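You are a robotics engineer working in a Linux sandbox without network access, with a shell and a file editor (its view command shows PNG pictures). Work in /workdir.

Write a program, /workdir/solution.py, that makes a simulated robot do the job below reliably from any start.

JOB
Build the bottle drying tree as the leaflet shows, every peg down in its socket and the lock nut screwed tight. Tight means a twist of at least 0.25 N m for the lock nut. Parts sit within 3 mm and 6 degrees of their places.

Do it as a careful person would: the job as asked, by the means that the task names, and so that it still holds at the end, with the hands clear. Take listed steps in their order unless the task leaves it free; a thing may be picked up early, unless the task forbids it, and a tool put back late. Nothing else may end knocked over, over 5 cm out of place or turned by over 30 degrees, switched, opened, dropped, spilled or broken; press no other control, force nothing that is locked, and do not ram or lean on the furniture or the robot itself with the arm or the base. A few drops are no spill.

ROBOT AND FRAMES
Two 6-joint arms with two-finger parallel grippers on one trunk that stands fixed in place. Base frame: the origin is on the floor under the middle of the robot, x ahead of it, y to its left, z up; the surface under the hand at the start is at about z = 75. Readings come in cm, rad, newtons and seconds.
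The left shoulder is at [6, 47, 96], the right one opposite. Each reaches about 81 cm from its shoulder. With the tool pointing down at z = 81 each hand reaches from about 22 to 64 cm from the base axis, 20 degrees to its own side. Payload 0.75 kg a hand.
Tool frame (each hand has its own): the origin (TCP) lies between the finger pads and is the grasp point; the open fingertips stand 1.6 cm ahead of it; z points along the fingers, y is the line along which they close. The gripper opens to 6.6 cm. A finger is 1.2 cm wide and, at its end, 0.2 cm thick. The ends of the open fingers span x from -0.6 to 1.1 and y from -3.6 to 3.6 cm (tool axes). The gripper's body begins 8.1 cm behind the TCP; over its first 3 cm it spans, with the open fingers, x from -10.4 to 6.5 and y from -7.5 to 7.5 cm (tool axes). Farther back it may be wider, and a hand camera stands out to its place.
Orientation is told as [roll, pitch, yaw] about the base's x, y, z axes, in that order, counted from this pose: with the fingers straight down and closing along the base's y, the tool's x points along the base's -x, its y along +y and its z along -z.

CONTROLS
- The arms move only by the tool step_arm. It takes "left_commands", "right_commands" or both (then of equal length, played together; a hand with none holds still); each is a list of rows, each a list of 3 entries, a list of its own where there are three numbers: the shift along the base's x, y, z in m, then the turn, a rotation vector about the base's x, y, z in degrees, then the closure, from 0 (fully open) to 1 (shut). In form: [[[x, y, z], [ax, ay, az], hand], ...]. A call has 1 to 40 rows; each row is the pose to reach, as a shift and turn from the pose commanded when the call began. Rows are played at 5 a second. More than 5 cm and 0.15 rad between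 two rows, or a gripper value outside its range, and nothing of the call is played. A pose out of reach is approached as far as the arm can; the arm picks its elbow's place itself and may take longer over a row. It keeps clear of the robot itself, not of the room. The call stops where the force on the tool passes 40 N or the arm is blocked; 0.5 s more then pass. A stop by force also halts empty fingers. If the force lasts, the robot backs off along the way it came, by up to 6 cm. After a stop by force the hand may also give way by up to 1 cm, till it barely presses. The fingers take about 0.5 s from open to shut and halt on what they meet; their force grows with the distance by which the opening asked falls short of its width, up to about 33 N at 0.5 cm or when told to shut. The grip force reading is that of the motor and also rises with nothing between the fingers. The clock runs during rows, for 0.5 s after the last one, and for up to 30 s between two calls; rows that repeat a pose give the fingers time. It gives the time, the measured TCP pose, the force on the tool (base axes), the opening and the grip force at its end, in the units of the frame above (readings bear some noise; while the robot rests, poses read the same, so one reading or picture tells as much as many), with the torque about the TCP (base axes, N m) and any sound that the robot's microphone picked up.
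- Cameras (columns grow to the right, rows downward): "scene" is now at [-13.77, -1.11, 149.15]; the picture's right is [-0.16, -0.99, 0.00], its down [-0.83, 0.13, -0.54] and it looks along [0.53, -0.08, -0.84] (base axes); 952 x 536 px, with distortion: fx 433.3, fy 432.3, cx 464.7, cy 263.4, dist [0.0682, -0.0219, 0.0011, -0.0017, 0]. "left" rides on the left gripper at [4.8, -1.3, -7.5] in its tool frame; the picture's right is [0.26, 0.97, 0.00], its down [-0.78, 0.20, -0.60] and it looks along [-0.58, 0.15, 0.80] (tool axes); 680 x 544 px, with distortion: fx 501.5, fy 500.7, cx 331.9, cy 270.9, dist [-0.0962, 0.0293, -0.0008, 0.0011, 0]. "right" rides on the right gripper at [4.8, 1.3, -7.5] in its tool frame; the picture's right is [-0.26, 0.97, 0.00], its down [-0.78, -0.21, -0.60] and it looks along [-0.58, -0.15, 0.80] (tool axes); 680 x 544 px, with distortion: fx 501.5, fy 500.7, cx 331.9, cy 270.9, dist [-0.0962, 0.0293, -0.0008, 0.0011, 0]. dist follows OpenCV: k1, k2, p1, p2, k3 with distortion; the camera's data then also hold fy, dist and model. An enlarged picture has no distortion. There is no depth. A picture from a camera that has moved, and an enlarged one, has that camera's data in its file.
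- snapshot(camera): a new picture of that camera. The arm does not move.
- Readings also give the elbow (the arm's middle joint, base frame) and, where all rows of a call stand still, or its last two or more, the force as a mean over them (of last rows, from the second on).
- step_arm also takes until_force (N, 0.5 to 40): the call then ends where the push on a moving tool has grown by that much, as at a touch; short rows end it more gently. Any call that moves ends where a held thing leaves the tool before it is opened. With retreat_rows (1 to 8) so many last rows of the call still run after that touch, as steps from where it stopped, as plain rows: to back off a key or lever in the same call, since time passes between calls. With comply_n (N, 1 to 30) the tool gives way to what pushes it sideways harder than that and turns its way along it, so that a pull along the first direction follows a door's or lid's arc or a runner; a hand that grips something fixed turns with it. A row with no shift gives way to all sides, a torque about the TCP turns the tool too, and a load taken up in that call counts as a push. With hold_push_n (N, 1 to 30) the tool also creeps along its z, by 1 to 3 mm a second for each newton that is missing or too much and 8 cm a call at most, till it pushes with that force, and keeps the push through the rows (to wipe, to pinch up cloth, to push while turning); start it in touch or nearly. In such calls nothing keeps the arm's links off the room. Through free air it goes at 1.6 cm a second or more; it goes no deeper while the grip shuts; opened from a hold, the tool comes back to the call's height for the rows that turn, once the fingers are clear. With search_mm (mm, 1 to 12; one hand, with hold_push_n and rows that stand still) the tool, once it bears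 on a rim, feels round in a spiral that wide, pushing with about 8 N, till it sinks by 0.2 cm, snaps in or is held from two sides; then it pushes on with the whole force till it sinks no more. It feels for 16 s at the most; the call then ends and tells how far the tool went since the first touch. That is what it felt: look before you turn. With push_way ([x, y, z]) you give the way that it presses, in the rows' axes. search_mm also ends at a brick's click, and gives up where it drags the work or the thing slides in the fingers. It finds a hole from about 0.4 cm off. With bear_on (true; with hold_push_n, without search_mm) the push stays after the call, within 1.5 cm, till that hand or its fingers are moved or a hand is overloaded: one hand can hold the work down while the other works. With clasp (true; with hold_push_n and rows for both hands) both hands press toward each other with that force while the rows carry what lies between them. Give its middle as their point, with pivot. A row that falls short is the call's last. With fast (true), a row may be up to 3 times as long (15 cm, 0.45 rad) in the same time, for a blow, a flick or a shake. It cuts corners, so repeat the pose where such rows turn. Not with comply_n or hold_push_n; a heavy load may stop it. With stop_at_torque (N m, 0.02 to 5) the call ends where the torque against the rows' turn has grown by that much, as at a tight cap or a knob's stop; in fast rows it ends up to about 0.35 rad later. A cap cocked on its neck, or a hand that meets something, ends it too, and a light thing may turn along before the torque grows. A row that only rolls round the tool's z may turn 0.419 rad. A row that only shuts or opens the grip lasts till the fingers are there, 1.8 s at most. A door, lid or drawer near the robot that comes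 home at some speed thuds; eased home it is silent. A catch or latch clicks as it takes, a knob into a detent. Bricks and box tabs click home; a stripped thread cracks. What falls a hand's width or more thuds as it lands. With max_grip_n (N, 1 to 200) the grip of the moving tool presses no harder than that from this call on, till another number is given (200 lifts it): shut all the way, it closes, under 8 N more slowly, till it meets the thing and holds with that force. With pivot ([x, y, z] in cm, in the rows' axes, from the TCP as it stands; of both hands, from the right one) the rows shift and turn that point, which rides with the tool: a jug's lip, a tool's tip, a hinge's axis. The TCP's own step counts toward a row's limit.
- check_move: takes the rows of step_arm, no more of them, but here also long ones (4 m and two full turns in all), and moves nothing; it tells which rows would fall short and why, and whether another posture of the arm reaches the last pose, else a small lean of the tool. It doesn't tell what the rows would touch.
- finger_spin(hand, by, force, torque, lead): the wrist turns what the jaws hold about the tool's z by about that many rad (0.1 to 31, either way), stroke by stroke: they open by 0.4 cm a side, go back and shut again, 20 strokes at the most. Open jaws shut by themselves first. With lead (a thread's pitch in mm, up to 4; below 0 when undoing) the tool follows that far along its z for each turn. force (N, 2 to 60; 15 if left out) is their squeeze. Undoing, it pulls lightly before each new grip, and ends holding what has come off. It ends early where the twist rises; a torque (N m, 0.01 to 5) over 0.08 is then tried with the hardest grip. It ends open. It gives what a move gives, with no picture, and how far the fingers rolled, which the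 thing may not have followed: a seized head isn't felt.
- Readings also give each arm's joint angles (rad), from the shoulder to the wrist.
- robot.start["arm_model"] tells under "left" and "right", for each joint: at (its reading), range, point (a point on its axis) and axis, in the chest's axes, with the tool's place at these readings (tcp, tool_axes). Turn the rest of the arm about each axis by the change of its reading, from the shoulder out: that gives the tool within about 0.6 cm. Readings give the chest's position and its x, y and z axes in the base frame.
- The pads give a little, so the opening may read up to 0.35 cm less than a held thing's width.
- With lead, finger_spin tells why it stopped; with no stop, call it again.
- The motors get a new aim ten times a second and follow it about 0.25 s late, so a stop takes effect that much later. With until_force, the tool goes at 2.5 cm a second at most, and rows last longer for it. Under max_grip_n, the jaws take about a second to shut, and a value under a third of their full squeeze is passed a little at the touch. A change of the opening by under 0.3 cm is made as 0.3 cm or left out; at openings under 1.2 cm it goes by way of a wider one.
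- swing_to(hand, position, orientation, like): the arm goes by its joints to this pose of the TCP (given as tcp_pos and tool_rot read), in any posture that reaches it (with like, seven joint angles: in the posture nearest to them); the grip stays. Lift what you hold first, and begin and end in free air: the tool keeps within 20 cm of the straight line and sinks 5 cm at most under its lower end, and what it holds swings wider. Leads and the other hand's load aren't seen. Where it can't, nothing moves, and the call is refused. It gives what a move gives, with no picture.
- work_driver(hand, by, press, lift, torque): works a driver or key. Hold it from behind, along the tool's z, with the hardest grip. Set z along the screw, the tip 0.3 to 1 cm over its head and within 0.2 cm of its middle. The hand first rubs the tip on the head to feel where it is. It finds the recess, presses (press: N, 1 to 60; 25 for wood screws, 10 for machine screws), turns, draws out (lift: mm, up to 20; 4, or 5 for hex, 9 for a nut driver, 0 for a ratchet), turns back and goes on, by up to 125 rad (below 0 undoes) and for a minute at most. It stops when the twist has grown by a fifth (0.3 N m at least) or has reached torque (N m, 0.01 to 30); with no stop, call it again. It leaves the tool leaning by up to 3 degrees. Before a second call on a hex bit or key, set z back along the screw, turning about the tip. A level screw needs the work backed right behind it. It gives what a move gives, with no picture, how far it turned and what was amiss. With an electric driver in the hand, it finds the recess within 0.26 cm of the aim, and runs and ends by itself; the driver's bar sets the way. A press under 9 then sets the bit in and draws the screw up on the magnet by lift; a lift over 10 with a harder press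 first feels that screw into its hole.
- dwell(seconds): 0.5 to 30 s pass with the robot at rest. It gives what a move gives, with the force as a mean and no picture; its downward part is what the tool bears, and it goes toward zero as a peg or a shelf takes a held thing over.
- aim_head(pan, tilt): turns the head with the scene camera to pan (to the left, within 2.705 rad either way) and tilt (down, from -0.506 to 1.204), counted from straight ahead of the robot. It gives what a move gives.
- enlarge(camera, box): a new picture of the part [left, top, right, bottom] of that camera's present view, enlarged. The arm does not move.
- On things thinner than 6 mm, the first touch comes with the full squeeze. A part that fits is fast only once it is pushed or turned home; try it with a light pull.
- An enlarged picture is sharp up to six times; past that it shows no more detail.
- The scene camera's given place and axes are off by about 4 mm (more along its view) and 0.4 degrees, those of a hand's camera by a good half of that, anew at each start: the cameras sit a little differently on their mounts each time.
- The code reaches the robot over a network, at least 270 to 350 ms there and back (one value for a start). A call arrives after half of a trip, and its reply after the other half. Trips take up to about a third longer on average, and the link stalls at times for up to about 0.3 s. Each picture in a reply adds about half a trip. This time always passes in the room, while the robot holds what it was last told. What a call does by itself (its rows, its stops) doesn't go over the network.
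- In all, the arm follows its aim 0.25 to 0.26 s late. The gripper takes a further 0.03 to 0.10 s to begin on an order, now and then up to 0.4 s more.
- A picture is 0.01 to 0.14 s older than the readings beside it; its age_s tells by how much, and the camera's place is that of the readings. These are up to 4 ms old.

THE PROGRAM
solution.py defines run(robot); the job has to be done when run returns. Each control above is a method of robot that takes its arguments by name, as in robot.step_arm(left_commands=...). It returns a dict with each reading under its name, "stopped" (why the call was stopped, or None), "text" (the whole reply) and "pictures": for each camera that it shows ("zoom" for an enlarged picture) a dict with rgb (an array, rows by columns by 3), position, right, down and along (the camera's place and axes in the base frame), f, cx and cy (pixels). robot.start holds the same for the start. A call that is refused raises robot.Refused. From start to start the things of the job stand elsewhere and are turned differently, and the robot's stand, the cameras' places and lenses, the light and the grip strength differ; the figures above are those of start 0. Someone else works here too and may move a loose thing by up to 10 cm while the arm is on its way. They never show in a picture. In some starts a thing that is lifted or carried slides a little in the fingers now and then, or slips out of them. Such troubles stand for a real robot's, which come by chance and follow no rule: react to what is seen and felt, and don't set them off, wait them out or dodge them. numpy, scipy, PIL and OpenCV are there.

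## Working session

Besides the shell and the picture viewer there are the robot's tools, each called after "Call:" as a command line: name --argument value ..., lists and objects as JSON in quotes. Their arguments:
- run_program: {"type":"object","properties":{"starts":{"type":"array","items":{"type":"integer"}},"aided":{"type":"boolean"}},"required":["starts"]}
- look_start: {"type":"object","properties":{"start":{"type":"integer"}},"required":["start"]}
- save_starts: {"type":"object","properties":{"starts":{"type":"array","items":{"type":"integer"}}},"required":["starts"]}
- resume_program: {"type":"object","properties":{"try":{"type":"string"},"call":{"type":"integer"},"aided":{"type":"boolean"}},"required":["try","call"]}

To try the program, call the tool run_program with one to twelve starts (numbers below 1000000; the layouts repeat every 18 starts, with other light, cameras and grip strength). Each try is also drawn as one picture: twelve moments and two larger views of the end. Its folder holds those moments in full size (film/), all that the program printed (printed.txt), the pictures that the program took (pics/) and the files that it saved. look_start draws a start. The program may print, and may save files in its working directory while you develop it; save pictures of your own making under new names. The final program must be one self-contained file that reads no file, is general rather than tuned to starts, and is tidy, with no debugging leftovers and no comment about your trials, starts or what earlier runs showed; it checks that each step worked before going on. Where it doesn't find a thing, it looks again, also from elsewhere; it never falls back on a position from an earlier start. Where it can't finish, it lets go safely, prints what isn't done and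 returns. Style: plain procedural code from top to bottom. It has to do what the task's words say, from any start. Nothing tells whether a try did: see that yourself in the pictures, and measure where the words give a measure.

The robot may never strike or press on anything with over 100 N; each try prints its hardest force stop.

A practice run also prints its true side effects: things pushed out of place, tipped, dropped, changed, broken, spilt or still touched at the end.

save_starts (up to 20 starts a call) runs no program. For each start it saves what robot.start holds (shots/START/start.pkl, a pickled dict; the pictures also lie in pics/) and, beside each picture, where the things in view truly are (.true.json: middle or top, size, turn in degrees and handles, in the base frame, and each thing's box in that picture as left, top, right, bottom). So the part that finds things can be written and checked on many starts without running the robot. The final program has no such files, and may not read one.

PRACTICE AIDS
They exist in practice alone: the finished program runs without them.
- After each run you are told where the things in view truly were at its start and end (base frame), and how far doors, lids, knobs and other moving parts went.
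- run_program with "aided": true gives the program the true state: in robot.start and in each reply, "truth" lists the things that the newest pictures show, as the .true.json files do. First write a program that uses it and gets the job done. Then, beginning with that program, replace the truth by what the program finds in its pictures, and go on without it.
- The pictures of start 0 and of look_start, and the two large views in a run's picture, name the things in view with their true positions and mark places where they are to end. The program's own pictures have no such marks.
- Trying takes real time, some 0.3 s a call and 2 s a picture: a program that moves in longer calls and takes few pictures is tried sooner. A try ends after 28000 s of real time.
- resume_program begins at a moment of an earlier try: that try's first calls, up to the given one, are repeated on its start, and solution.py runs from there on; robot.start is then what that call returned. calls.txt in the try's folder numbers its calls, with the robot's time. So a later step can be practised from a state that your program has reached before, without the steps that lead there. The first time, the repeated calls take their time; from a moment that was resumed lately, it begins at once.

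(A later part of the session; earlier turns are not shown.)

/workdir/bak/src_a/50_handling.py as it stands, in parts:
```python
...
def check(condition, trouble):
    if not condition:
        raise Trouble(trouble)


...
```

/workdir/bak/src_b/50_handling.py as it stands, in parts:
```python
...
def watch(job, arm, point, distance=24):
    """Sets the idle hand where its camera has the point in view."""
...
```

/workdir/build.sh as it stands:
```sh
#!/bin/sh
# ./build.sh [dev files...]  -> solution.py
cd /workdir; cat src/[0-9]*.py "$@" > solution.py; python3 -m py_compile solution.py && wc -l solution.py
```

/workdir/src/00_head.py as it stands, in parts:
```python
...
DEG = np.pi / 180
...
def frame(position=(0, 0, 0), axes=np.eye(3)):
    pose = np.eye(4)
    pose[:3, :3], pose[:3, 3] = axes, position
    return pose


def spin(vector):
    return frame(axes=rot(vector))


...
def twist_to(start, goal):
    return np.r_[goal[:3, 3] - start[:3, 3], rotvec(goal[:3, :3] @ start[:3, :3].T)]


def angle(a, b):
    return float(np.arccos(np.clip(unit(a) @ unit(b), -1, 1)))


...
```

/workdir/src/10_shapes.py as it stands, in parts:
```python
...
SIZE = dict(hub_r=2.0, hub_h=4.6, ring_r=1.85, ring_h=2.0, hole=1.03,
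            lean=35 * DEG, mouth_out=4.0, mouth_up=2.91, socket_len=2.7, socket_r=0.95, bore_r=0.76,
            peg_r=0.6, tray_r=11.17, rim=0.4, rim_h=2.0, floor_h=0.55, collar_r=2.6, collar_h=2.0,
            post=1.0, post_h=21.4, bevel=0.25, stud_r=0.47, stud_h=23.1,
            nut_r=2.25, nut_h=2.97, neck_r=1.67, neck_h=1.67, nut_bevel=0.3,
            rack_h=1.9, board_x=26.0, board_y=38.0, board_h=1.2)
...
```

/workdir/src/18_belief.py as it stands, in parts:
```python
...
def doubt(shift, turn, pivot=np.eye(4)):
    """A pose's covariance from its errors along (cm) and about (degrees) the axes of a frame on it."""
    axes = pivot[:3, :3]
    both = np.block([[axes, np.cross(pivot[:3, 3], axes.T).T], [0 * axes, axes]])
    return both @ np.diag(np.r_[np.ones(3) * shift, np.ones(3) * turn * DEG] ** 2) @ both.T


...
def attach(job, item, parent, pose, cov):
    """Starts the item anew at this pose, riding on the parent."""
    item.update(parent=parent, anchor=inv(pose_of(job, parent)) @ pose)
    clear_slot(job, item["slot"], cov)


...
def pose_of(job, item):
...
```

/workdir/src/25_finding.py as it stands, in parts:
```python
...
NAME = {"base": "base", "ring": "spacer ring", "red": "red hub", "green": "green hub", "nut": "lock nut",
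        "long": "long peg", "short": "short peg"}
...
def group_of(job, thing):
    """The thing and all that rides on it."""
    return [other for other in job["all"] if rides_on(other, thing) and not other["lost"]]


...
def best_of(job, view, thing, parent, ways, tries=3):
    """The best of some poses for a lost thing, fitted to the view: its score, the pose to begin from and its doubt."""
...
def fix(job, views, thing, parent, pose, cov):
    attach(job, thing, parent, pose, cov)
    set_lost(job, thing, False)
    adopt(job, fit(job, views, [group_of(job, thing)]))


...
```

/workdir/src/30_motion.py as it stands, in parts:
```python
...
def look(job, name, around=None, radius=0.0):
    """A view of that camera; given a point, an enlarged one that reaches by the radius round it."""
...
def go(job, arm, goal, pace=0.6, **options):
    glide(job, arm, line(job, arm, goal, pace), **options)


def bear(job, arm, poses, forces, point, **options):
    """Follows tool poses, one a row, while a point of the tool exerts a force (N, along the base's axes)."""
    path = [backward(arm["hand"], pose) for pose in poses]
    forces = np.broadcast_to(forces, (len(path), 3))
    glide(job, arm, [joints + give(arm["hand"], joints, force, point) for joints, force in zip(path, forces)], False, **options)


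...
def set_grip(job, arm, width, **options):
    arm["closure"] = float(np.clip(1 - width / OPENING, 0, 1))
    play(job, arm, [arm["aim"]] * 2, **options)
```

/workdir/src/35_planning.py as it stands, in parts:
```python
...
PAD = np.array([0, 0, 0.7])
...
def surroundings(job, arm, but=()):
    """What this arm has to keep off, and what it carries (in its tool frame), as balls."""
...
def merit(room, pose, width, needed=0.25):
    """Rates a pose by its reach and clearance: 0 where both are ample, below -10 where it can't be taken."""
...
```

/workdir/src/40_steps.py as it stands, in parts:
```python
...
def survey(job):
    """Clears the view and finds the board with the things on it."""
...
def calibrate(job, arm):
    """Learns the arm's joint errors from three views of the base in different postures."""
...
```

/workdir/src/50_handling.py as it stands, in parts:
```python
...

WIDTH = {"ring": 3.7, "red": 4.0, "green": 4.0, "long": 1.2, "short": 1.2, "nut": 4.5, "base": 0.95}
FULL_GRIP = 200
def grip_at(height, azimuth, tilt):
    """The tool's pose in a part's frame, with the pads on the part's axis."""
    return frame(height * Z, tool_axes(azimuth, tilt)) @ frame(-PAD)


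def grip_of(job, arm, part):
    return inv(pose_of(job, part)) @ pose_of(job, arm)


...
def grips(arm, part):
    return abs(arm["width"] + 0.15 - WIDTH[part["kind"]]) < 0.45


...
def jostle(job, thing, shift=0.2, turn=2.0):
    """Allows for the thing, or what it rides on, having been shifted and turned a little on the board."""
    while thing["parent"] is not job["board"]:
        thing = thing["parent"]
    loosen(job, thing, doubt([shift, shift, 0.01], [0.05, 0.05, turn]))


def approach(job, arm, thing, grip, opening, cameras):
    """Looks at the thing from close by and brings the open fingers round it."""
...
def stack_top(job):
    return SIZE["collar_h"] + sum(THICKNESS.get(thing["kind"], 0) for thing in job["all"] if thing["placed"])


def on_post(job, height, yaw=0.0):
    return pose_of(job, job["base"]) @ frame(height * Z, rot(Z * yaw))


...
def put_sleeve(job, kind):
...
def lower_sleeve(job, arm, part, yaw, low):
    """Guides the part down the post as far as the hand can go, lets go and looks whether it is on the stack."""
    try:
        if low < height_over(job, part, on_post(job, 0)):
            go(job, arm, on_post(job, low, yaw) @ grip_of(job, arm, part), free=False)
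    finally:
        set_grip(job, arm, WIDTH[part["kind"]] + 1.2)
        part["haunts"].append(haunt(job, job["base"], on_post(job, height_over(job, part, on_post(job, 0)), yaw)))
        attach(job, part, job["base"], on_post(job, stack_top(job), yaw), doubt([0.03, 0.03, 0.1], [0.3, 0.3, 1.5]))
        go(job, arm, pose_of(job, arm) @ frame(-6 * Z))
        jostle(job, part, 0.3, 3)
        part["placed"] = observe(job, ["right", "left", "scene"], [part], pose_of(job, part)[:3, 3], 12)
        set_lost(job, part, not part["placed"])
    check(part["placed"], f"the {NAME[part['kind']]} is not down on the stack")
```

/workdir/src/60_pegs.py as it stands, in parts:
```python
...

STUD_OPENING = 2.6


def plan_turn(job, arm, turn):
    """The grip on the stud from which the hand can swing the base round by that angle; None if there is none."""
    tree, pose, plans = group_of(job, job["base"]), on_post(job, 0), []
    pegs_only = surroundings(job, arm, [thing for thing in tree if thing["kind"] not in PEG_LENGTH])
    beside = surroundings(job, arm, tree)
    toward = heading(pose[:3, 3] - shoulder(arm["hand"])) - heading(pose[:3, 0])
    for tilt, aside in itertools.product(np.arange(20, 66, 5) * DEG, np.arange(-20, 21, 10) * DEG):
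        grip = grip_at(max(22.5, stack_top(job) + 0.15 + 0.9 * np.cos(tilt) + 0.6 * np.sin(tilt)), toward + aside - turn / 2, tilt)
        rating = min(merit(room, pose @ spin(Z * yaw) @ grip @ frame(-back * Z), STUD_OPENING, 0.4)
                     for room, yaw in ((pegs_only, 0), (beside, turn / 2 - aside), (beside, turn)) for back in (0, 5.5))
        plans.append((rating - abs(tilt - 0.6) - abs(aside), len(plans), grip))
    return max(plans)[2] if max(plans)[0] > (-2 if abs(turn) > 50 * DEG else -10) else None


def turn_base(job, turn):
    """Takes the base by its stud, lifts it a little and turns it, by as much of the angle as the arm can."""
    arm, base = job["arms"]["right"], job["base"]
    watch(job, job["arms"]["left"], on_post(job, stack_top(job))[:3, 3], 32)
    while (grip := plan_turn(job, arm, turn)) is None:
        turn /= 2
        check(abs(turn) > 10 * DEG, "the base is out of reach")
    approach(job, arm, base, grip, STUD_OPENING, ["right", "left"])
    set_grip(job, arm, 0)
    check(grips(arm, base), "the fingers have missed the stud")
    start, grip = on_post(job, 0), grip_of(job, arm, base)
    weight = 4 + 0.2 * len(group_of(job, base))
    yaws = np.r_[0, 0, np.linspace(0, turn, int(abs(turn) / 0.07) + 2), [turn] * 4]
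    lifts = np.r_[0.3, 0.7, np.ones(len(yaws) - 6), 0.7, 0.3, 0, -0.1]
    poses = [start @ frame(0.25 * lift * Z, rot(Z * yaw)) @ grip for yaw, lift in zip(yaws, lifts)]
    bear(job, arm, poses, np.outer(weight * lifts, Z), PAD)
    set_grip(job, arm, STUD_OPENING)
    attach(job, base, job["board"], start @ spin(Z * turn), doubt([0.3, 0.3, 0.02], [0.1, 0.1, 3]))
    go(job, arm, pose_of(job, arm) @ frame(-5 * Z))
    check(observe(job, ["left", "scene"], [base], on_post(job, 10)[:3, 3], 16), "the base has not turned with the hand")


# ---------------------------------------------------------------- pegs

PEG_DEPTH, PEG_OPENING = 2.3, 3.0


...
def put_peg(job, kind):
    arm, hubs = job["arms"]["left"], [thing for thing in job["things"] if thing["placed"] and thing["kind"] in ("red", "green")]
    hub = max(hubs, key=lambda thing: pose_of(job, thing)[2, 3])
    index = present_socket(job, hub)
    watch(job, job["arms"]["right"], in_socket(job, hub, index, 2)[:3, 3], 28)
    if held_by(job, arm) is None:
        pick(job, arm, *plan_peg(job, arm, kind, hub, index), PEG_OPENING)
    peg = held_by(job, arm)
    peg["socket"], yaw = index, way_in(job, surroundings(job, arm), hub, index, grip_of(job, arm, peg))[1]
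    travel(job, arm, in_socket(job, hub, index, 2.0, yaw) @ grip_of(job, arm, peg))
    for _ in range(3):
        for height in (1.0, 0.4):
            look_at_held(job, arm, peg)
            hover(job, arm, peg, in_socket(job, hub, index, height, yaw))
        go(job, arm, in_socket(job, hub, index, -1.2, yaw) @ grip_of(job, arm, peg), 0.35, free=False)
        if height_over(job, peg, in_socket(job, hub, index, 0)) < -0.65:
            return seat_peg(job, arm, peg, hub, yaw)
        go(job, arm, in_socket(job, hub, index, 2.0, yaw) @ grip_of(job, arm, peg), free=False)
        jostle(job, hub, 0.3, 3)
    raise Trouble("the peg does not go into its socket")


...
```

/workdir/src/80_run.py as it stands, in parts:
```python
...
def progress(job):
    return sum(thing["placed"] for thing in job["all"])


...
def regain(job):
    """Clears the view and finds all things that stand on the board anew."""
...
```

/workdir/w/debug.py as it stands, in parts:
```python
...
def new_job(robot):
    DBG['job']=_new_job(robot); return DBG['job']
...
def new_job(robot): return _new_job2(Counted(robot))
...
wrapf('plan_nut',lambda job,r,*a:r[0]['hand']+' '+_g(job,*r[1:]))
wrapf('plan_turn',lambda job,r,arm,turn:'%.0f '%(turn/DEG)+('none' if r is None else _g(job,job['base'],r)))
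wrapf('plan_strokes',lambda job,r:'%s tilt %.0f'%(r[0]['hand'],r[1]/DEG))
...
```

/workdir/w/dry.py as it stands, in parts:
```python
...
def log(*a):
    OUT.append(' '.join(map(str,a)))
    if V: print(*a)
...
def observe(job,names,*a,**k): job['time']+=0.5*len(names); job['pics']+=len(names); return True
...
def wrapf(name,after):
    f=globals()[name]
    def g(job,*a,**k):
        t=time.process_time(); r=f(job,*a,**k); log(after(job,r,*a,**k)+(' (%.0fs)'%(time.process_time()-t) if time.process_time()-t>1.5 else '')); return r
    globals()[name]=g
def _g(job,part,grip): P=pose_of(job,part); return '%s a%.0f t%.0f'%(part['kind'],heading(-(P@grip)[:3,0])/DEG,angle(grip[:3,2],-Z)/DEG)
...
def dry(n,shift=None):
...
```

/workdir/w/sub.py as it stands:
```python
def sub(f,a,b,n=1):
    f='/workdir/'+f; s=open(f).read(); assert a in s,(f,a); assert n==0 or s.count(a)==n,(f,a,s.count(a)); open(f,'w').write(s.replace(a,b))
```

View /workdir/w/a.png

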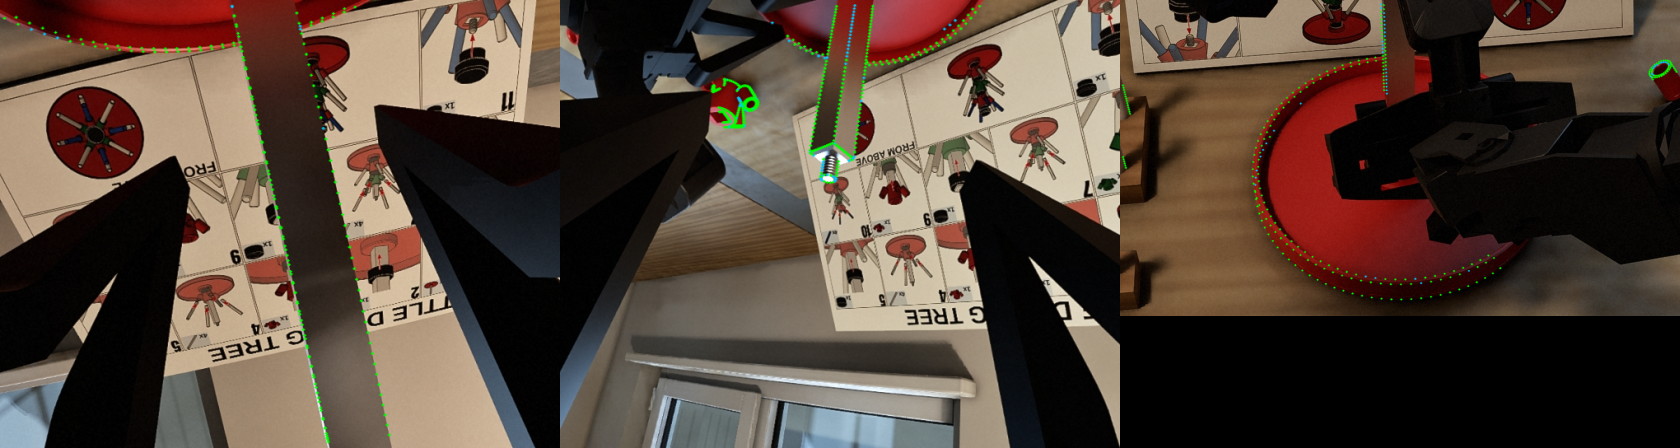

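```bash
cd /workdir && cp -r src bak/src_c
python3 - <<'E'
import sys; sys.path.insert(0,'w')
from sub import sub
s=open('src/60_pegs.py').read()
a=s.index('STUD_OPENING = 2.6'); b=s.index('# ---------------------------------------------------------------- pegs')
new='''def plan_turn(job, arm, turn):
    """Chooses where to hold the tree: by the post, or by the top hub once that covers it.

    Gives the thing, the grip in the base's frame and how much of the turn the arm can make with it."""
    tree, pose, plans = group_of(job, job["base"]), on_post(job, 0), []
    if stack_top(job) < SIZE["post_h"]:
        handle, height, azimuths = job["base"], SIZE["post_h"] - 1.8, np.arange(0, 360, 90)
    else:
        handle, height, azimuths = top_hub(job), stack_top(job) - 1.1, np.arange(45, 360, 90)
    whole, beside = surroundings(job, arm), surroundings(job, arm, tree)
    for azimuth, tilt in itertools.product(azimuths * DEG, np.arange(20, 61, 5) * DEG):
        grip, opening = grip_at(height, azimuth, tilt), WIDTH[handle["kind"]] + 1.6
        rating = min(merit(whole, pose @ grip @ frame(-back * Z), opening, 0.15) for back in (0, 5.5))
        for part in np.linspace(0, turn, 13)[1:]:
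            rating = min(rating, *(merit(beside, pose @ spin(Z * part) @ grip @ frame(-back * Z), opening) for back in (0, 5)))
            plans.append((rating + 6 * abs(part) - abs(tilt - 0.7), len(plans), handle, grip, part))
    check(max(plans)[0] > -5, "the base is out of reach")
    return max(plans)[2:]


def find_turn(job, start, turn):
    """Looks by how much of the angle the base has turned from its pose at the start."""
    base, view = job["base"], look(job, "left")
    yaws = np.linspace(0, turn, int(abs(turn) / (7 * DEG)) + 2)
    ways = [(start @ spin(Z * yaw), doubt([0.3, 0.3, 0.02], [0.1, 0.1, 3])) for yaw in yaws]
    fix(job, [view], base, job["board"], *best_of(job, view, base, job["board"], ways)[1:])
    check(observe(job, ["right", "scene"], [base, top_hub(job)], on_post(job, 10)[:3, 3], 16), "the base is not seen after its turn")


def turn_base(job, turn):
    """Swings the base round its post, by as much of the angle as the arm can."""
    arm, base = job["arms"]["right"], job["base"]
    watch(job, job["arms"]["left"], on_post(job, stack_top(job) - 2)[:3, 3], 32)
    handle, grip, turn = plan_turn(job, arm, turn)
    opening = WIDTH[handle["kind"]] + 1.6
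    approach(job, arm, base, grip, opening, ["right", "left"])
    set_grip(job, arm, 0, max_grip_n=DBG['grip'])
    check(grips(arm, handle), f"the fingers have missed the {NAME[handle['kind']]}")
    start, grip = on_post(job, 0), grip_of(job, arm, base)
    yaws = np.r_[0, 0, np.linspace(0, turn, int(abs(turn) / 0.06) + 2), [turn] * 3]
    lifts = np.r_[0.3, 0.7, np.ones(len(yaws) - 4), 0.5, 0] * DBG['lift'] * (handle is base)
    bear(job, arm, [start @ spin(Z * yaw) @ grip for yaw in yaws], np.outer(lifts, Z), PAD)
    set_grip(job, arm, opening, max_grip_n=FULL_GRIP)
    go(job, arm, pose_of(job, arm) @ frame(-5 * Z))
    find_turn(job, start, turn)
    DBG['asked']=turn


'''
s=s[:a]+new+s[b:]
s=s.replace('''    arm, hubs = job["arms"]["left"], [thing for thing in job["things"] if thing["placed"] and thing["kind"] in ("red", "green")]
    hub = max(hubs, key=lambda thing: pose_of(job, thing)[2, 3])
''','''    arm, hub = job["arms"]["left"], top_hub(job)
''')
s=s.replace('''def plan_turn(job''','''def top_hub(job):
    hubs = [thing for thing in job["all"] if thing["placed"] and thing["kind"] in ("red", "green")]
    return max(hubs, key=lambda hub: pose_of(job, hub)[2, 3])


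def plan_turn(job''')
open('src/60_pegs.py','w').write(s)
sub('src/50_handling.py','"base": 0.95}','"base": 2.0}')
sub('src/50_handling.py','''        go(job, arm, pose_of(job, arm) @ frame(-6 * Z))
        jostle(job, part, 0.3, 3)
''','''        go(job, arm, pose_of(job, arm) @ frame(-6 * Z))
        watch(job, arm, pose_of(job, part)[:3, 3])
        jostle(job, part, 0.3, 3)
''')
sub('w/debug.py',"""wrapf('plan_turn',lambda job,r,arm,turn:'%.0f '%(turn/DEG)+('none' if r is None else _g(job,job['base'],r)))""","""wrapf('plan_turn',lambda job,r,arm,turn:'%.0f of %.0f %s '%(r[2]/DEG,turn/DEG,r[0]['kind'])+_g(job,job['base'],r[1]))""")
E
cat > w/e12.py <<'E'
def trial(job,sign,grip,lift):
    DBG['grip'],DBG['lift']=grip,lift; a=on_post(job,0)
    try: turn_base(job,sign*45*DEG)
    except Trouble as e:
        log('TRIAL trouble',e); regain(job); return
    d=twist_to(a,on_post(job,0)); log('TRIAL','level',stack_top(job),'grip',grip,'lift',lift,'asked %.0f got %.1f'%(DBG['asked']/DEG,d[5]/DEG),'moved',d[:2])
def run(robot):
    job=new_job(robot)
    def step(kind):
        for _ in range(3):
            n=progress(job)
            try: return put_sleeve(job,kind)
            except Trouble as e:
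                log('TROUBLE',e); regain(job)
                if progress(job)>n: return
    survey(job)
    for arm in job['arms'].values(): calibrate(job,arm)
    step('ring'); step('red')
    for sign,grip,lift in ((1,200,0),(-1,200,0),(1,200,4),(-1,200,7),(1,20,7),(-1,20,0)): trial(job,sign,grip,lift)
    for k in ('ring','green','ring','red'): step(k)
    for sign,grip in ((-1,200),(1,200),(-1,24),(1,18),(-1,13)): trial(job,sign,grip,0)
E
./build.sh w/debug.py w/e12.py; cat w/dry.py | head -60
```

```text
1970 solution.py
# dry.py n.. : whole sequence on an ideal robot
exec(open('w/dev.py').read())
friction_lag=lambda *a:0; give=lambda *a:0
V=os.environ.get('V'); OUT=[]
def log(*a):
    OUT.append(' '.join(map(str,a)))
    if V: print(*a)
def play(job,arm,aims,**k):
    n=0
    for a,b in zip([arm['aim'],*aims],aims):
        s=twist_to(forward(arm['hand'],a),forward(arm['hand'],b)); n+=int(max(norm(s[:3])/4.4,norm(s[3:])/0.135))+1
        if np.any(b<LOWEST-0.12) or np.any(b>HIGHEST+0.12): log('  LIMIT',arm['hand'],b)
    job['time']+=n/5+0.9; arm['aim']=aims[-1]; arm['read']=aims[-1].copy()
    if arm['closure']<1: arm['width']=OPENING*(1-arm['closure'])
    elif held_by(job,arm) is None:
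        p=place(pose_of(job,arm),PAD); c=[(np.min(np.linalg.norm(moved(t['shape'],pose_of(job,t))['balls'][:,:3]-p,axis=1))+(1.3 if t['kind'] in('base',) and job['nut']['placed'] else 0),t['kind']) for t in job['things'] if is_part(t)]
        arm['width']=WIDTH[min(c)[1]]-0.1
    job['reply']={'stopped':None,'left_moment':[0,0,0],'right_moment':[0,0,0]}
def observe(job,names,*a,**k): job['time']+=0.5*len(names); job['pics']+=len(names); return True
def slip_on(job,arm,part,yaw): hover(job,arm,part,on_post(job,20,yaw)); return True
_stroke=stroke
def stroke(job,arm,height,az,tilt):
    _stroke(job,arm,height,az,tilt); h=height-0.2*(az[0]-az[-1])/2/np.pi; job['nut']['anchor']=frame(max(h,21.8)*Z); job['strokes']+=1; return h<21.8
_put=put_nut
on_stud=lambda *a:True
def wrapf(name,after):
    f=globals()[name]
    def g(job,*a,**k):
        t=time.process_time(); r=f(job,*a,**k); log(after(job,r,*a,**k)+(' (%.0fs)'%(time.process_time()-t) if time.process_time()-t>1.5 else '')); return r
    globals()[name]=g
def _g(job,part,grip): P=pose_of(job,part); return '%s a%.0f t%.0f'%(part['kind'],heading(-(P@grip)[:3,0])/DEG,angle(grip[:3,2],-Z)/DEG)
def _d(job,arm,kind,grip): r,y,low=way_down(job,surroundings(job,arm),kind,grip); return ' >a%.0f fall%.1f'%(heading((on_post(job,0,y)@grip)[:3,2])/DEG,low-stack_top(job))
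wrapf('plan_sleeve',lambda job,r,arm,kind:_g(job,*r)+_d(job,arm,kind,r[1]))
wrapf('plan_peg',lambda job,r,*a:'p%.0f'%(angle(r[1][:3,2],-Z)/DEG))
wrapf('plan_nut',lambda job,r,*a:r[0]['hand']+' '+_g(job,*r[1:]))
wrapf('plan_turn',lambda job,r,arm,turn:'T%.0f'%(turn/DEG)+('none' if r is None else '/%.0f'%(angle(r[:3,2],-Z)/DEG)))
wrapf('plan_strokes',lambda job,r:'%s t%.0f'%(r[0]['hand'],r[1]/DEG))
_sr=show_ring
def show_ring(job,arm,ring):
    _sr(job,arm,ring); P=pose_of(job,ring); log('show%.0f'%(angle(P[:3,2],job['overview']['pose'][:3,3]-P[:3,3])/DEG)+('' if P[2,3]>90 else '!!'))
_rest=rest_pose
_tr=travel
def travel(job,arm,goal,may_ask=True):
    if not may_ask and norm(twist_to(goal,rest_pose(arm['hand'])))<0.01: log('(ask)')
    return _tr(job,arm,goal,may_ask)
def dry(n,shift=None):
    job=loadfit('jobs',n)[0]; job.update(time=0,pics=0,strokes=0,tight=False); OUT.clear(); t0=time.time()
    for a in job['arms'].values(): a['aim']=a['read'].copy(); a['calibrated']=False
    if shift: shift(job)
    try:
        while not job['tight']: next_step(job,False)
        leave(job)
    except Trouble as e: log('TROUBLE',e,'at',progress(job))
    print(n,'sim %.0f pics %d strokes %d cpu %.0f'%(job['time'],job['pics'],job['strokes'],time.time()-t0),'|',' '.join(OUT),flush=True); return job
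if __name__=='__main__' and sys.argv[0].endswith('dry.py'):
    for n in map(int,sys.argv[1:]): dry(n)
```

```bash
cd /workdir && export OMP_NUM_THREADS=1 && python3 - <<'E'
import sys; sys.path.insert(0,'w')
from sub import sub
sub('w/dry.py',"""wrapf('plan_turn',lambda job,r,arm,turn:'T%.0f'%(turn/DEG)+('none' if r is None else '/%.0f'%(angle(r[:3,2],-Z)/DEG)))""","""wrapf('plan_turn',lambda job,r,arm,turn:'T%.0f/%.0f,t%.0f'%(r[2]/DEG,turn/DEG,angle(r[1][:3,2],-Z)/DEG))
DBG={'grip':200,'lift':0}
def find_turn(job,start,turn): attach(job,job['base'],job['board'],start@spin(Z*(turn-np.sign(turn)*4*DEG)),doubt(.1,.1))""")
E
(timeout 550 python3 w/dry.py 0 3 > w/o1.txt 2>&1 &  timeout 550 python3 w/dry.py 2 9 > w/o2.txt 2>&1; wait); cat w/o1.txt w/o2.txt | cut -c1-1100
```

```text
0 sim 954 pics 126 strokes 0 cpu 9 | ring a-75 t55 >a10 fall3.6 show14 red a-107 t35 >a45 fall6.4 T36/36,t40 p0 T-86/-86,t40 p0 T-78/-94,t20 T-20/-20,t35 p0 T-78/-94,t20 T-20/-20,t35 p0 ring a47 t40 >a10 fall1.3 show15 green a62 t35 >a40 fall0.2 T41/41,t35 p0 T-86/-86,t40 p0 T-94/-94,t40 p5 T-94/-94,t40 p10 ring a-73 t30 >a65 fall0.2 show19 red a119 t35 >a40 fall0.1 T41/41,t35 TROUBLE the fingers have missed the red hub at 14
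3 sim 891 pics 122 strokes 0 cpu 9 | ring a98 t55 >a10 fall3.6 show14 red a-45 t30 >a45 fall6.4 T33/33,t40 p0 T-86/-86,t40 p0 T-94/-94,t40 p0 T-94/-94,t40 p0 ring a-9 t40 >a8 fall1.3 show15 green a75 t30 >a38 fall0.2 T41/41,t35 p5 T-86/-86,t40 p5 T-94/-94,t40 p10 T-94/-94,t40 p15 ring a-61 t25 >a33 fall0.8 show19 red a-67 t35 >a38 fall0.1 T41/41,t35 TROUBLE the fingers have missed the red hub at 14
2 sim 1024 pics 136 strokes 0 cpu 7 | ring a76 t55 >a68 fall3.6 show14 red a93 t40 >a43 fall4.8 T-44/-44,t50 p0 T43/86,t50 T8/47,t55 T7/43,t60 T40/40,t40 p0 T47/94,t45 T13/51,t55 T42/42,t40 p5 T47/94,t45 T13/51,t55 T42/42,t40 p10 ring a69 t40 >a20 fall1.3 show15 green a85 t40 >a40 fall0.2 T-41/-41,t40 p10 T86/86,t45 p15 T94/94,t45 p20 T94/94,t45 p25 ring a76 t40 >a65 fall0.2 show15 red a39 t40 >a40 fall0.1 T-41/-41,t40 TROUBLE the fingers have missed the red hub at 14
9 sim 952 pics 128 strokes 0 cpu 9 | ring a95 t60 >a70 fall0.1 show14 red a120 t40 >a45 fall4.8 T38/41,t55 p0 T-34/-82,t40 T-52/-52,t40 p0 T-39/-94,t40 T-59/-59,t40 p0 T-39/-94,t40 T-59/-59,t40 p0 ring a125 t40 >a75 fall1.3 show15 green a96 t35 >a45 fall0.2 T41/41,t40 p0 T-86/-86,t40 p0 T-94/-94,t40 p0 T-94/-94,t40 p0 ring a-22 t40 >a30 fall0.2 show15 red a45 t30 >a45 fall0.1 T41/41,t40 TROUBLE the fingers have missed the red hub at 14
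```

```bash
cd /workdir && python3 - <<'E'
import sys; sys.path.insert(0,'w')
from sub import sub
sub('w/dry.py',"(1.3 if t['kind'] in('base',) and job['nut']['placed'] else 0)","(3 if t['kind'] in('base',) and stack_top(job)>21.4 else 0)")
E
./build.sh w/debug.py w/e12.py
```

```text
1970 solution.py
```

Call:
run_program --starts '[0,2,3,9,12,13]'

```text
start 0: the program ran to its end; ended at 1093 s after 417 calls; force stops 0; side effects: none; picture: runs/022_start0/film.png
truly, at the start (base frame, cm): spacer ring middle [36.2, -35.2, 77.2], turned -86.0 degrees; peg hub middle [52.6, -30.1, 78.5], turned -17.0 degrees; long peg middle [49.0, 24.2, 81.9], turned -90.0 degrees; long peg middle [49.0, 19.8, 81.9], turned -90.0 degrees; long peg middle [49.0, 15.4, 81.9], turned -90.0 degrees; long peg middle [49.0, 11.0, 81.9], turned -90.0 degrees; spacer ring middle [28.9, -36.9, 77.2], turned -143.0 degrees; peg hub middle [50.6, -50.6, 77.7], turned -110.0 degrees; long peg middle [54.5, 24.2, 81.9], turned -90.0 degrees; long peg middle [54.5, 19.8, 81.9], turned -90.0 degrees; long peg middle [54.5, 15.4, 81.9], turned -90.0 degrees; long peg middle [54.5, 11.0, 81.9], turned -90.0 degrees; spacer ring middle [62.6, -36.7, 77.2], turned -103.0 degrees; peg hub middle [34.1, -50.8, 77.7], turned 116.0 degrees; short peg middle [39.5, 24.2, 80.2], turned -90.0 degrees; short peg middle [39.5, 19.8, 80.2], turned -90.0 degrees
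truly, at the end (base frame, cm): spacer ring middle [40.5, -47.9, 85.8], turned -149.0 degrees; peg hub middle [36.0, -35.1, 79.3], turned 116.0 degrees; long peg middle [49.0, 24.2, 81.9], turned -90.0 degrees; long peg middle [49.0, 19.8, 81.9], turned -90.0 degrees; long peg middle [49.0, 15.4, 81.9], turned -90.0 degrees; long peg middle [49.0, 11.0, 81.9], turned -90.0 degrees; spacer ring middle [40.6, -48.0, 92.4], turned 121.0 degrees; peg hub middle [40.5, -47.9, 89.1], turned -149.0 degrees; long peg middle [54.5, 24.2, 81.9], turned -90.0 degrees; long peg middle [54.5, 19.8, 81.9], turned -90.0 degrees; long peg middle [54.5, 15.4, 81.9], turned -90.0 degrees; long peg middle [54.5, 11.0, 81.9], turned -90.0 degrees; spacer ring middle [40.5, -47.9, 79.2], turned -59.0 degrees; peg hub middle [40.5, -47.9, 82.5], turned -59.0 degrees; short peg middle [39.5, 24.2, 80.2], turned -90.0 degrees; short peg middle [39.5, 19.8, 80.2], turned -90.0 degrees

start 2: the program crashed; ended at 694 s after 331 calls; force stops 2, the hardest at 40 N; side effects: bt hub1 is still touched; bt spacer1 does not stay where it was left; bt spacer3 does not stay where it was left; bt spacer2 does not stay where it was left; bt hub2 does not stay where it was left; bt hub1 does not stay where it was left; picture: runs/022_start2/film.png
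truly, at the start (base frame, cm): spacer ring middle [52.2, -29.7, 77.2], turned 97.0 degrees; peg hub middle [71.0, -41.2, 78.5], turned -6.0 degrees; long peg middle [59.0, 29.2, 81.9], turned -90.0 degrees; long peg middle [59.0, 24.8, 81.9], turned -90.0 degrees; long peg middle [59.0, 20.4, 81.9], turned -90.0 degrees; long peg middle [59.0, 16.0, 81.9], turned -90.0 degrees; spacer ring middle [59.5, -21.8, 77.2], turned 98.0 degrees; peg hub middle [58.0, -46.8, 77.3], turned -5.0 degrees; long peg middle [64.5, 29.2, 81.9], turned -90.0 degrees; long peg middle [64.5, 24.8, 81.9], turned -90.0 degrees; long peg middle [64.5, 20.4, 81.9], turned -90.0 degrees; long peg middle [64.5, 16.0, 81.9], turned -90.0 degrees; spacer ring middle [60.6, -33.1, 77.2], turned -1.0 degrees; peg hub middle [43.5, -42.2, 78.5], turned 48.0 degrees; short peg middle [49.5, 29.2, 80.2], turned -90.0 degrees; short peg middle [49.5, 24.8, 80.2], turned -90.0 degrees
truly, at the end (base frame, cm): spacer ring middle [54.7, -5.1, 79.4], turned 89.0 degrees; peg hub middle [54.6, -5.4, 98.0], turned -2.0 degrees; long peg middle [59.0, 29.2, 81.9], turned -90.0 degrees; long peg middle [59.0, 24.8, 81.9], turned -90.0 degrees; long peg middle [59.0, 20.4, 81.9], turned -90.0 degrees; long peg middle [59.0, 16.0, 81.9], turned -90.0 degrees; spacer ring middle [54.6, -5.3, 92.6], turned 88.0 degrees; peg hub middle [54.6, -5.3, 89.3], turned -2.0 degrees; long peg middle [64.5, 29.2, 81.9], turned -90.0 degrees; long peg middle [64.5, 24.8, 81.9], turned -90.0 degrees; long peg middle [64.5, 20.4, 81.9], turned -90.0 degrees; long peg middle [64.5, 16.0, 81.9], turned -90.0 degrees; spacer ring middle [54.7, -5.2, 86.0], turned 88.0 degrees; peg hub middle [54.7, -5.2, 82.7], turned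 -1.0 degrees; short peg middle [49.5, 29.2, 80.2], turned -90.0 degrees; short peg middle [49.5, 24.8, 80.2], turned -90.0 degrees
),None)
  File "solution.py", line 1025, in go
    glide(job, arm, line(job, arm, goal, pace), **options)
    ~~~~~^^^^^^^^^^^^^^^^^^^^^^^^^^^^^^^^^^^^^^^^^^^^^^^^^
  File "solution.py", line 1010, in glide
    play(job, arm, aims + aims[-1:] * rest, **options)
    ~~~~^^^^^^^^^^^^^^^^^^^^^^^^^^^^^^^^^^^^^^^^^^^^^^
  File "solution.py", line 1890, in play
    try: return _play(job,arm,aims,**k)
                ~~~~~^^^^^^^^^^^^^^^^^^
  File "solution.py", line 999, in play
    raise Trouble(f"the {hand} arm was stopped: {reply['stopped']}")
<run_path>.Trouble: the right arm was stopped: stopped in row 8 (right hand): the force on the tool passed its limit at 40 N (the readings are from after the stop); the commanded pose is now the measured one

During handling of the above exception, another exception occurred:

Traceback (most recent call last):
  File "solution.py", line 1970, in run
    for sign,grip in ((-1,200),(1,200),(-1,24),(1,18),(-1,13)): trial(job,sign,grip,0)
                                                                ~~~~~^^^^^^^^^^^^^^^^^
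  File "solution.py", line 1954, in trial
    log('TRIAL trouble',e); regain(job); return
                            ~~~~~~^^^^^
  File "solution.py", line 1794, in regain
    rest(job)
    ~~~~^^^^^
  File "solution.py", line 1233, in rest
    travel(job, arm, rest_pose(hand))
    ~~~~~~^^^^^^^^^^^^^^^^^^^^^^^^^^^
  File "solution.py", line 1900, in g
    r=f(job,*a,**k); arm=next((x for x in a if isinstance(x,dict) and 'hand' in x),None); goal=next((x for x in a if isinstance(x,np.ndarray) and x.shape==(4,4)),None)
  File "solution.py", line 1185, in travel
    glide(job, arm, path)
    ~~~~~^^^^^^^^^^^^^^^^
  File "solution.py", line 1010, in glide
    play(job, arm, aims + aims[-1:] * rest, **options)
    ~~~~^^^^^^^^^^^^^^^^^^^^^^^^^^^^^^^^^^^^^^^^^^^^^^
  File "solution.py", line 1890, in play
    try: return _play(job,arm,aims,**k)
                ~~~~~^^^^^^^^^^^^^^^^^^
  File "solution.py", line 999, in play
    raise Trouble(f"the {hand} arm was stopped: {reply['stopped']}")
<run_path>.Trouble: the right arm was stopped: stopped in row 7 (right hand): the force on the tool passed its limit at 40 N (the readings are from after the stop); the commanded pose is now the measured one

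start 3: the program ran to its end; ended at 770 s after 369 calls; force stops 0; side effects: none; picture: runs/022_start3/film.png
truly, at the start (base frame, cm): spacer ring middle [41.0, -33.5, 77.2], turned 178.0 degrees; peg hub middle [54.0, -34.8, 78.5], turned -90.0 degrees; long peg middle [49.0, 19.2, 81.9], turned -90.0 degrees; long peg middle [49.0, 14.8, 81.9], turned -90.0 degrees; long peg middle [49.0, 10.4, 81.9], turned -90.0 degrees; long peg middle [49.0, 6.0, 81.9], turned -90.0 degrees; spacer ring middle [29.9, -32.8, 77.2], turned -101.0 degrees; peg hub middle [61.6, -49.4, 78.5], turned 75.0 degrees; long peg middle [54.5, 19.2, 81.9], turned -90.0 degrees; long peg middle [54.5, 14.8, 81.9], turned -90.0 degrees; long peg middle [54.5, 10.4, 81.9], turned -90.0 degrees; long peg middle [54.5, 6.0, 81.9], turned -90.0 degrees; spacer ring middle [31.5, -25.7, 77.2], turned 111.0 degrees; peg hub middle [36.9, -46.7, 78.5], turned -112.0 degrees; short peg middle [39.5, 19.2, 80.2], turned -90.0 degrees; short peg middle [39.5, 14.8, 80.2], turned -90.0 degrees
truly, at the end (base frame, cm): spacer ring middle [46.9, -17.9, 79.2], turned 149.0 degrees; peg hub middle [46.9, -17.9, 82.5], turned 59.0 degrees; long peg middle [49.0, 19.2, 81.9], turned -90.0 degrees; long peg middle [49.0, 14.8, 81.9], turned -90.0 degrees; long peg middle [49.0, 10.4, 81.9], turned -90.0 degrees; long peg middle [49.0, 6.0, 81.9], turned -90.0 degrees; spacer ring middle [46.9, -17.9, 92.4], turned 57.0 degrees; peg hub middle [46.9, -17.9, 89.1], turned 57.0 degrees; long peg middle [54.5, 19.2, 81.9], turned -90.0 degrees; long peg middle [54.5, 14.8, 81.9], turned -90.0 degrees; long peg middle [54.5, 10.4, 81.9], turned -90.0 degrees; long peg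 middle [54.5, 6.0, 81.9], turned -90.0 degrees; spacer ring middle [46.9, -17.9, 85.8], turned 59.0 degrees; peg hub middle [46.9, -17.9, 95.7], turned -34.0 degrees; short peg middle [39.5, 19.2, 80.2], turned -90.0 degrees; short peg middle [39.5, 14.8, 80.2], turned -90.0 degrees

start 9: the program ran to its end; ended at 805 s after 382 calls; force stops 0; side effects: bt hub1 is still touched; picture: runs/022_start9/film.png
truly, at the start (base frame, cm): spacer ring middle [44.3, -21.9, 77.2], turned -54.0 degrees; peg hub middle [54.0, -19.8, 78.5], turned -90.0 degrees; long peg middle [49.0, 34.2, 81.9], turned -90.0 degrees; long peg middle [49.0, 29.8, 81.9], turned -90.0 degrees; long peg middle [49.0, 25.4, 81.9], turned -90.0 degrees; long peg middle [49.0, 21.0, 81.9], turned -90.0 degrees; spacer ring middle [44.3, -31.9, 77.2], turned 25.0 degrees; peg hub middle [55.2, -35.1, 78.5], turned 6.0 degrees; long peg middle [54.5, 34.2, 81.9], turned -90.0 degrees; long peg middle [54.5, 29.8, 81.9], turned -90.0 degrees; long peg middle [54.5, 25.4, 81.9], turned -90.0 degrees; long peg middle [54.5, 21.0, 81.9], turned -90.0 degrees; spacer ring middle [30.6, -16.6, 77.2], turned 95.0 degrees; peg hub middle [32.1, -29.9, 78.5], turned 165.0 degrees; short peg middle [39.5, 34.2, 80.2], turned -90.0 degrees; short peg middle [39.5, 29.8, 80.2], turned -90.0 degrees
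truly, at the end (base frame, cm): spacer ring middle [47.9, -1.4, 85.8], turned 26.0 degrees; peg hub middle [26.3, -55.0, 106.1], turned -27.0 degrees; long peg middle [49.0, 34.2, 81.9], turned -90.0 degrees; long peg middle [49.0, 29.8, 81.9], turned -90.0 degrees; long peg middle [49.0, 25.4, 81.9], turned -90.0 degrees; long peg middle [49.0, 21.0, 81.9], turned -90.0 degrees; spacer ring middle [47.9, -1.4, 79.2], turned 28.0 degrees; peg hub middle [47.9, -1.4, 89.1], turned -63.0 degrees; long peg middle [54.5, 34.3, 81.9], turned -90.0 degrees; long peg middle [54.5, 29.9, 81.9], turned -90.0 degrees; long peg middle [54.5, 25.5, 81.9], turned -90.0 degrees; long peg middle [54.5, 21.1, 81.9], turned -90.0 degrees; spacer ring middle [47.9, -1.4, 92.4], turned 27.0 degrees; peg hub middle [47.9, -1.4, 82.5], turned 116.0 degrees; short peg middle [39.5, 34.2, 80.2], turned -90.0 degrees; short peg middle [39.5, 29.8, 80.2], turned -90.0 degrees

start 12: the program ran to its end; ended at 796 s after 370 calls; force stops 0; side effects: none; picture: runs/022_start12/film.png
truly, at the start (base frame, cm): spacer ring middle [46.3, -40.2, 76.6], turned -180.0 degrees; peg hub middle [59.0, -19.8, 78.5], turned -90.0 degrees; long peg middle [54.0, 34.2, 81.9], turned -90.0 degrees; long peg middle [54.0, 29.8, 81.9], turned -90.0 degrees; long peg middle [54.0, 25.4, 81.9], turned -90.0 degrees; long peg middle [54.0, 21.0, 81.9], turned -90.0 degrees; spacer ring middle [41.7, -15.8, 77.2], turned 43.0 degrees; peg hub middle [66.5, -34.3, 78.5], turned -56.0 degrees; long peg middle [59.5, 34.2, 81.9], turned -90.0 degrees; long peg middle [59.5, 29.8, 81.9], turned -90.0 degrees; long peg middle [59.5, 25.4, 81.9], turned -90.0 degrees; long peg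 middle [59.5, 21.0, 81.9], turned -90.0 degrees; spacer ring middle [33.6, -11.0, 77.2], turned 144.0 degrees; peg hub middle [36.9, -31.2, 78.5], turned -78.0 degrees; short peg middle [44.5, 34.2, 80.2], turned -90.0 degrees; short peg middle [44.5, 29.8, 80.2], turned -90.0 degrees
truly, at the end (base frame, cm): spacer ring middle [51.6, -0.8, 79.2], turned -61.0 degrees; peg hub middle [51.6, -0.8, 95.7], turned -62.0 degrees; long peg middle [54.0, 34.2, 81.9], turned -90.0 degrees; long peg middle [54.0, 29.8, 81.9], turned -90.0 degrees; long peg middle [54.0, 25.4, 81.9], turned -90.0 degrees; long peg middle [54.0, 21.0, 81.9], turned -90.0 degrees; spacer ring middle [51.6, -0.8, 92.4], turned 119.0 degrees; peg hub middle [51.7, -0.8, 89.1], turned -60.0 degrees; long peg middle [59.5, 34.2, 81.9], turned -90.0 degrees; long peg middle [59.5, 29.8, 81.9], turned -90.0 degrees; long peg middle [59.5, 25.4, 81.9], turned -90.0 degrees; long peg middle [59.5, 21.0, 81.9], turned -90.0 degrees; spacer ring middle [51.6, -0.8, 85.8], turned -149.0 degrees; peg hub middle [51.6, -0.8, 82.5], turned 29.0 degrees; short peg middle [44.5, 34.2, 80.2], turned -90.0 degrees; short peg middle [44.5, 29.8, 80.2], turned -90.0 degrees

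start 13: the program ran to its end; ended at 830 s after 368 calls; force stops 0; side effects: bt hub3 is still touched; picture: runs/022_start13/film.png
truly, at the start (base frame, cm): spacer ring middle [45.1, -28.8, 77.2], turned 0.0 degrees; peg hub middle [54.0, -24.8, 78.5], turned -90.0 degrees; long peg middle [49.0, 29.2, 81.9], turned -90.0 degrees; long peg middle [49.0, 24.8, 81.9], turned -90.0 degrees; long peg middle [49.0, 20.4, 81.9], turned -90.0 degrees; long peg middle [49.0, 16.0, 81.9], turned -90.0 degrees; spacer ring middle [29.8, -30.3, 77.2], turned 45.0 degrees; peg hub middle [47.1, -45.7, 77.7], turned 148.0 degrees; long peg middle [54.5, 29.2, 81.9], turned -90.0 degrees; long peg middle [54.5, 24.8, 81.9], turned -90.0 degrees; long peg middle [54.5, 20.4, 81.9], turned -90.0 degrees; long peg middle [54.5, 16.0, 81.9], turned -90.0 degrees; spacer ring middle [38.4, -30.7, 77.2], turned -100.0 degrees; peg hub middle [33.5, -40.2, 78.5], turned 107.0 degrees; short peg middle [39.5, 29.2, 80.2], turned -90.0 degrees; short peg middle [39.5, 24.8, 80.2], turned -90.0 degrees
truly, at the end (base frame, cm): spacer ring middle [42.9, -4.9, 79.2], turned -76.0 degrees; peg hub middle [43.0, -4.9, 82.5], turned 14.0 degrees; long peg middle [49.0, 29.2, 81.9], turned -90.0 degrees; long peg middle [49.0, 24.8, 81.9], turned -90.0 degrees; long peg middle [49.0, 20.4, 81.9], turned -90.0 degrees; long peg middle [49.0, 16.0, 81.9], turned -90.0 degrees; spacer ring middle [42.9, -4.9, 92.4], turned -76.0 degrees; peg hub middle [42.9, -4.9, 89.1], turned 104.0 degrees; long peg middle [54.5, 29.2, 81.9], turned -90.0 degrees; long peg middle [54.5, 24.8, 81.9], turned -90.0 degrees; long peg middle [54.5, 20.4, 81.9], turned -90.0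 degrees; long peg middle [54.5, 16.0, 81.9], turned -90.0 degrees; spacer ring middle [43.0, -4.9, 85.8], turned -166.0 degrees; peg hub middle [28.0, -55.3, 105.5], turned -114.0 degrees; short peg middle [39.5, 29.2, 80.2], turned -90.0 degrees; short peg middle [39.5, 24.8, 80.2], turned -90.0 degrees
```

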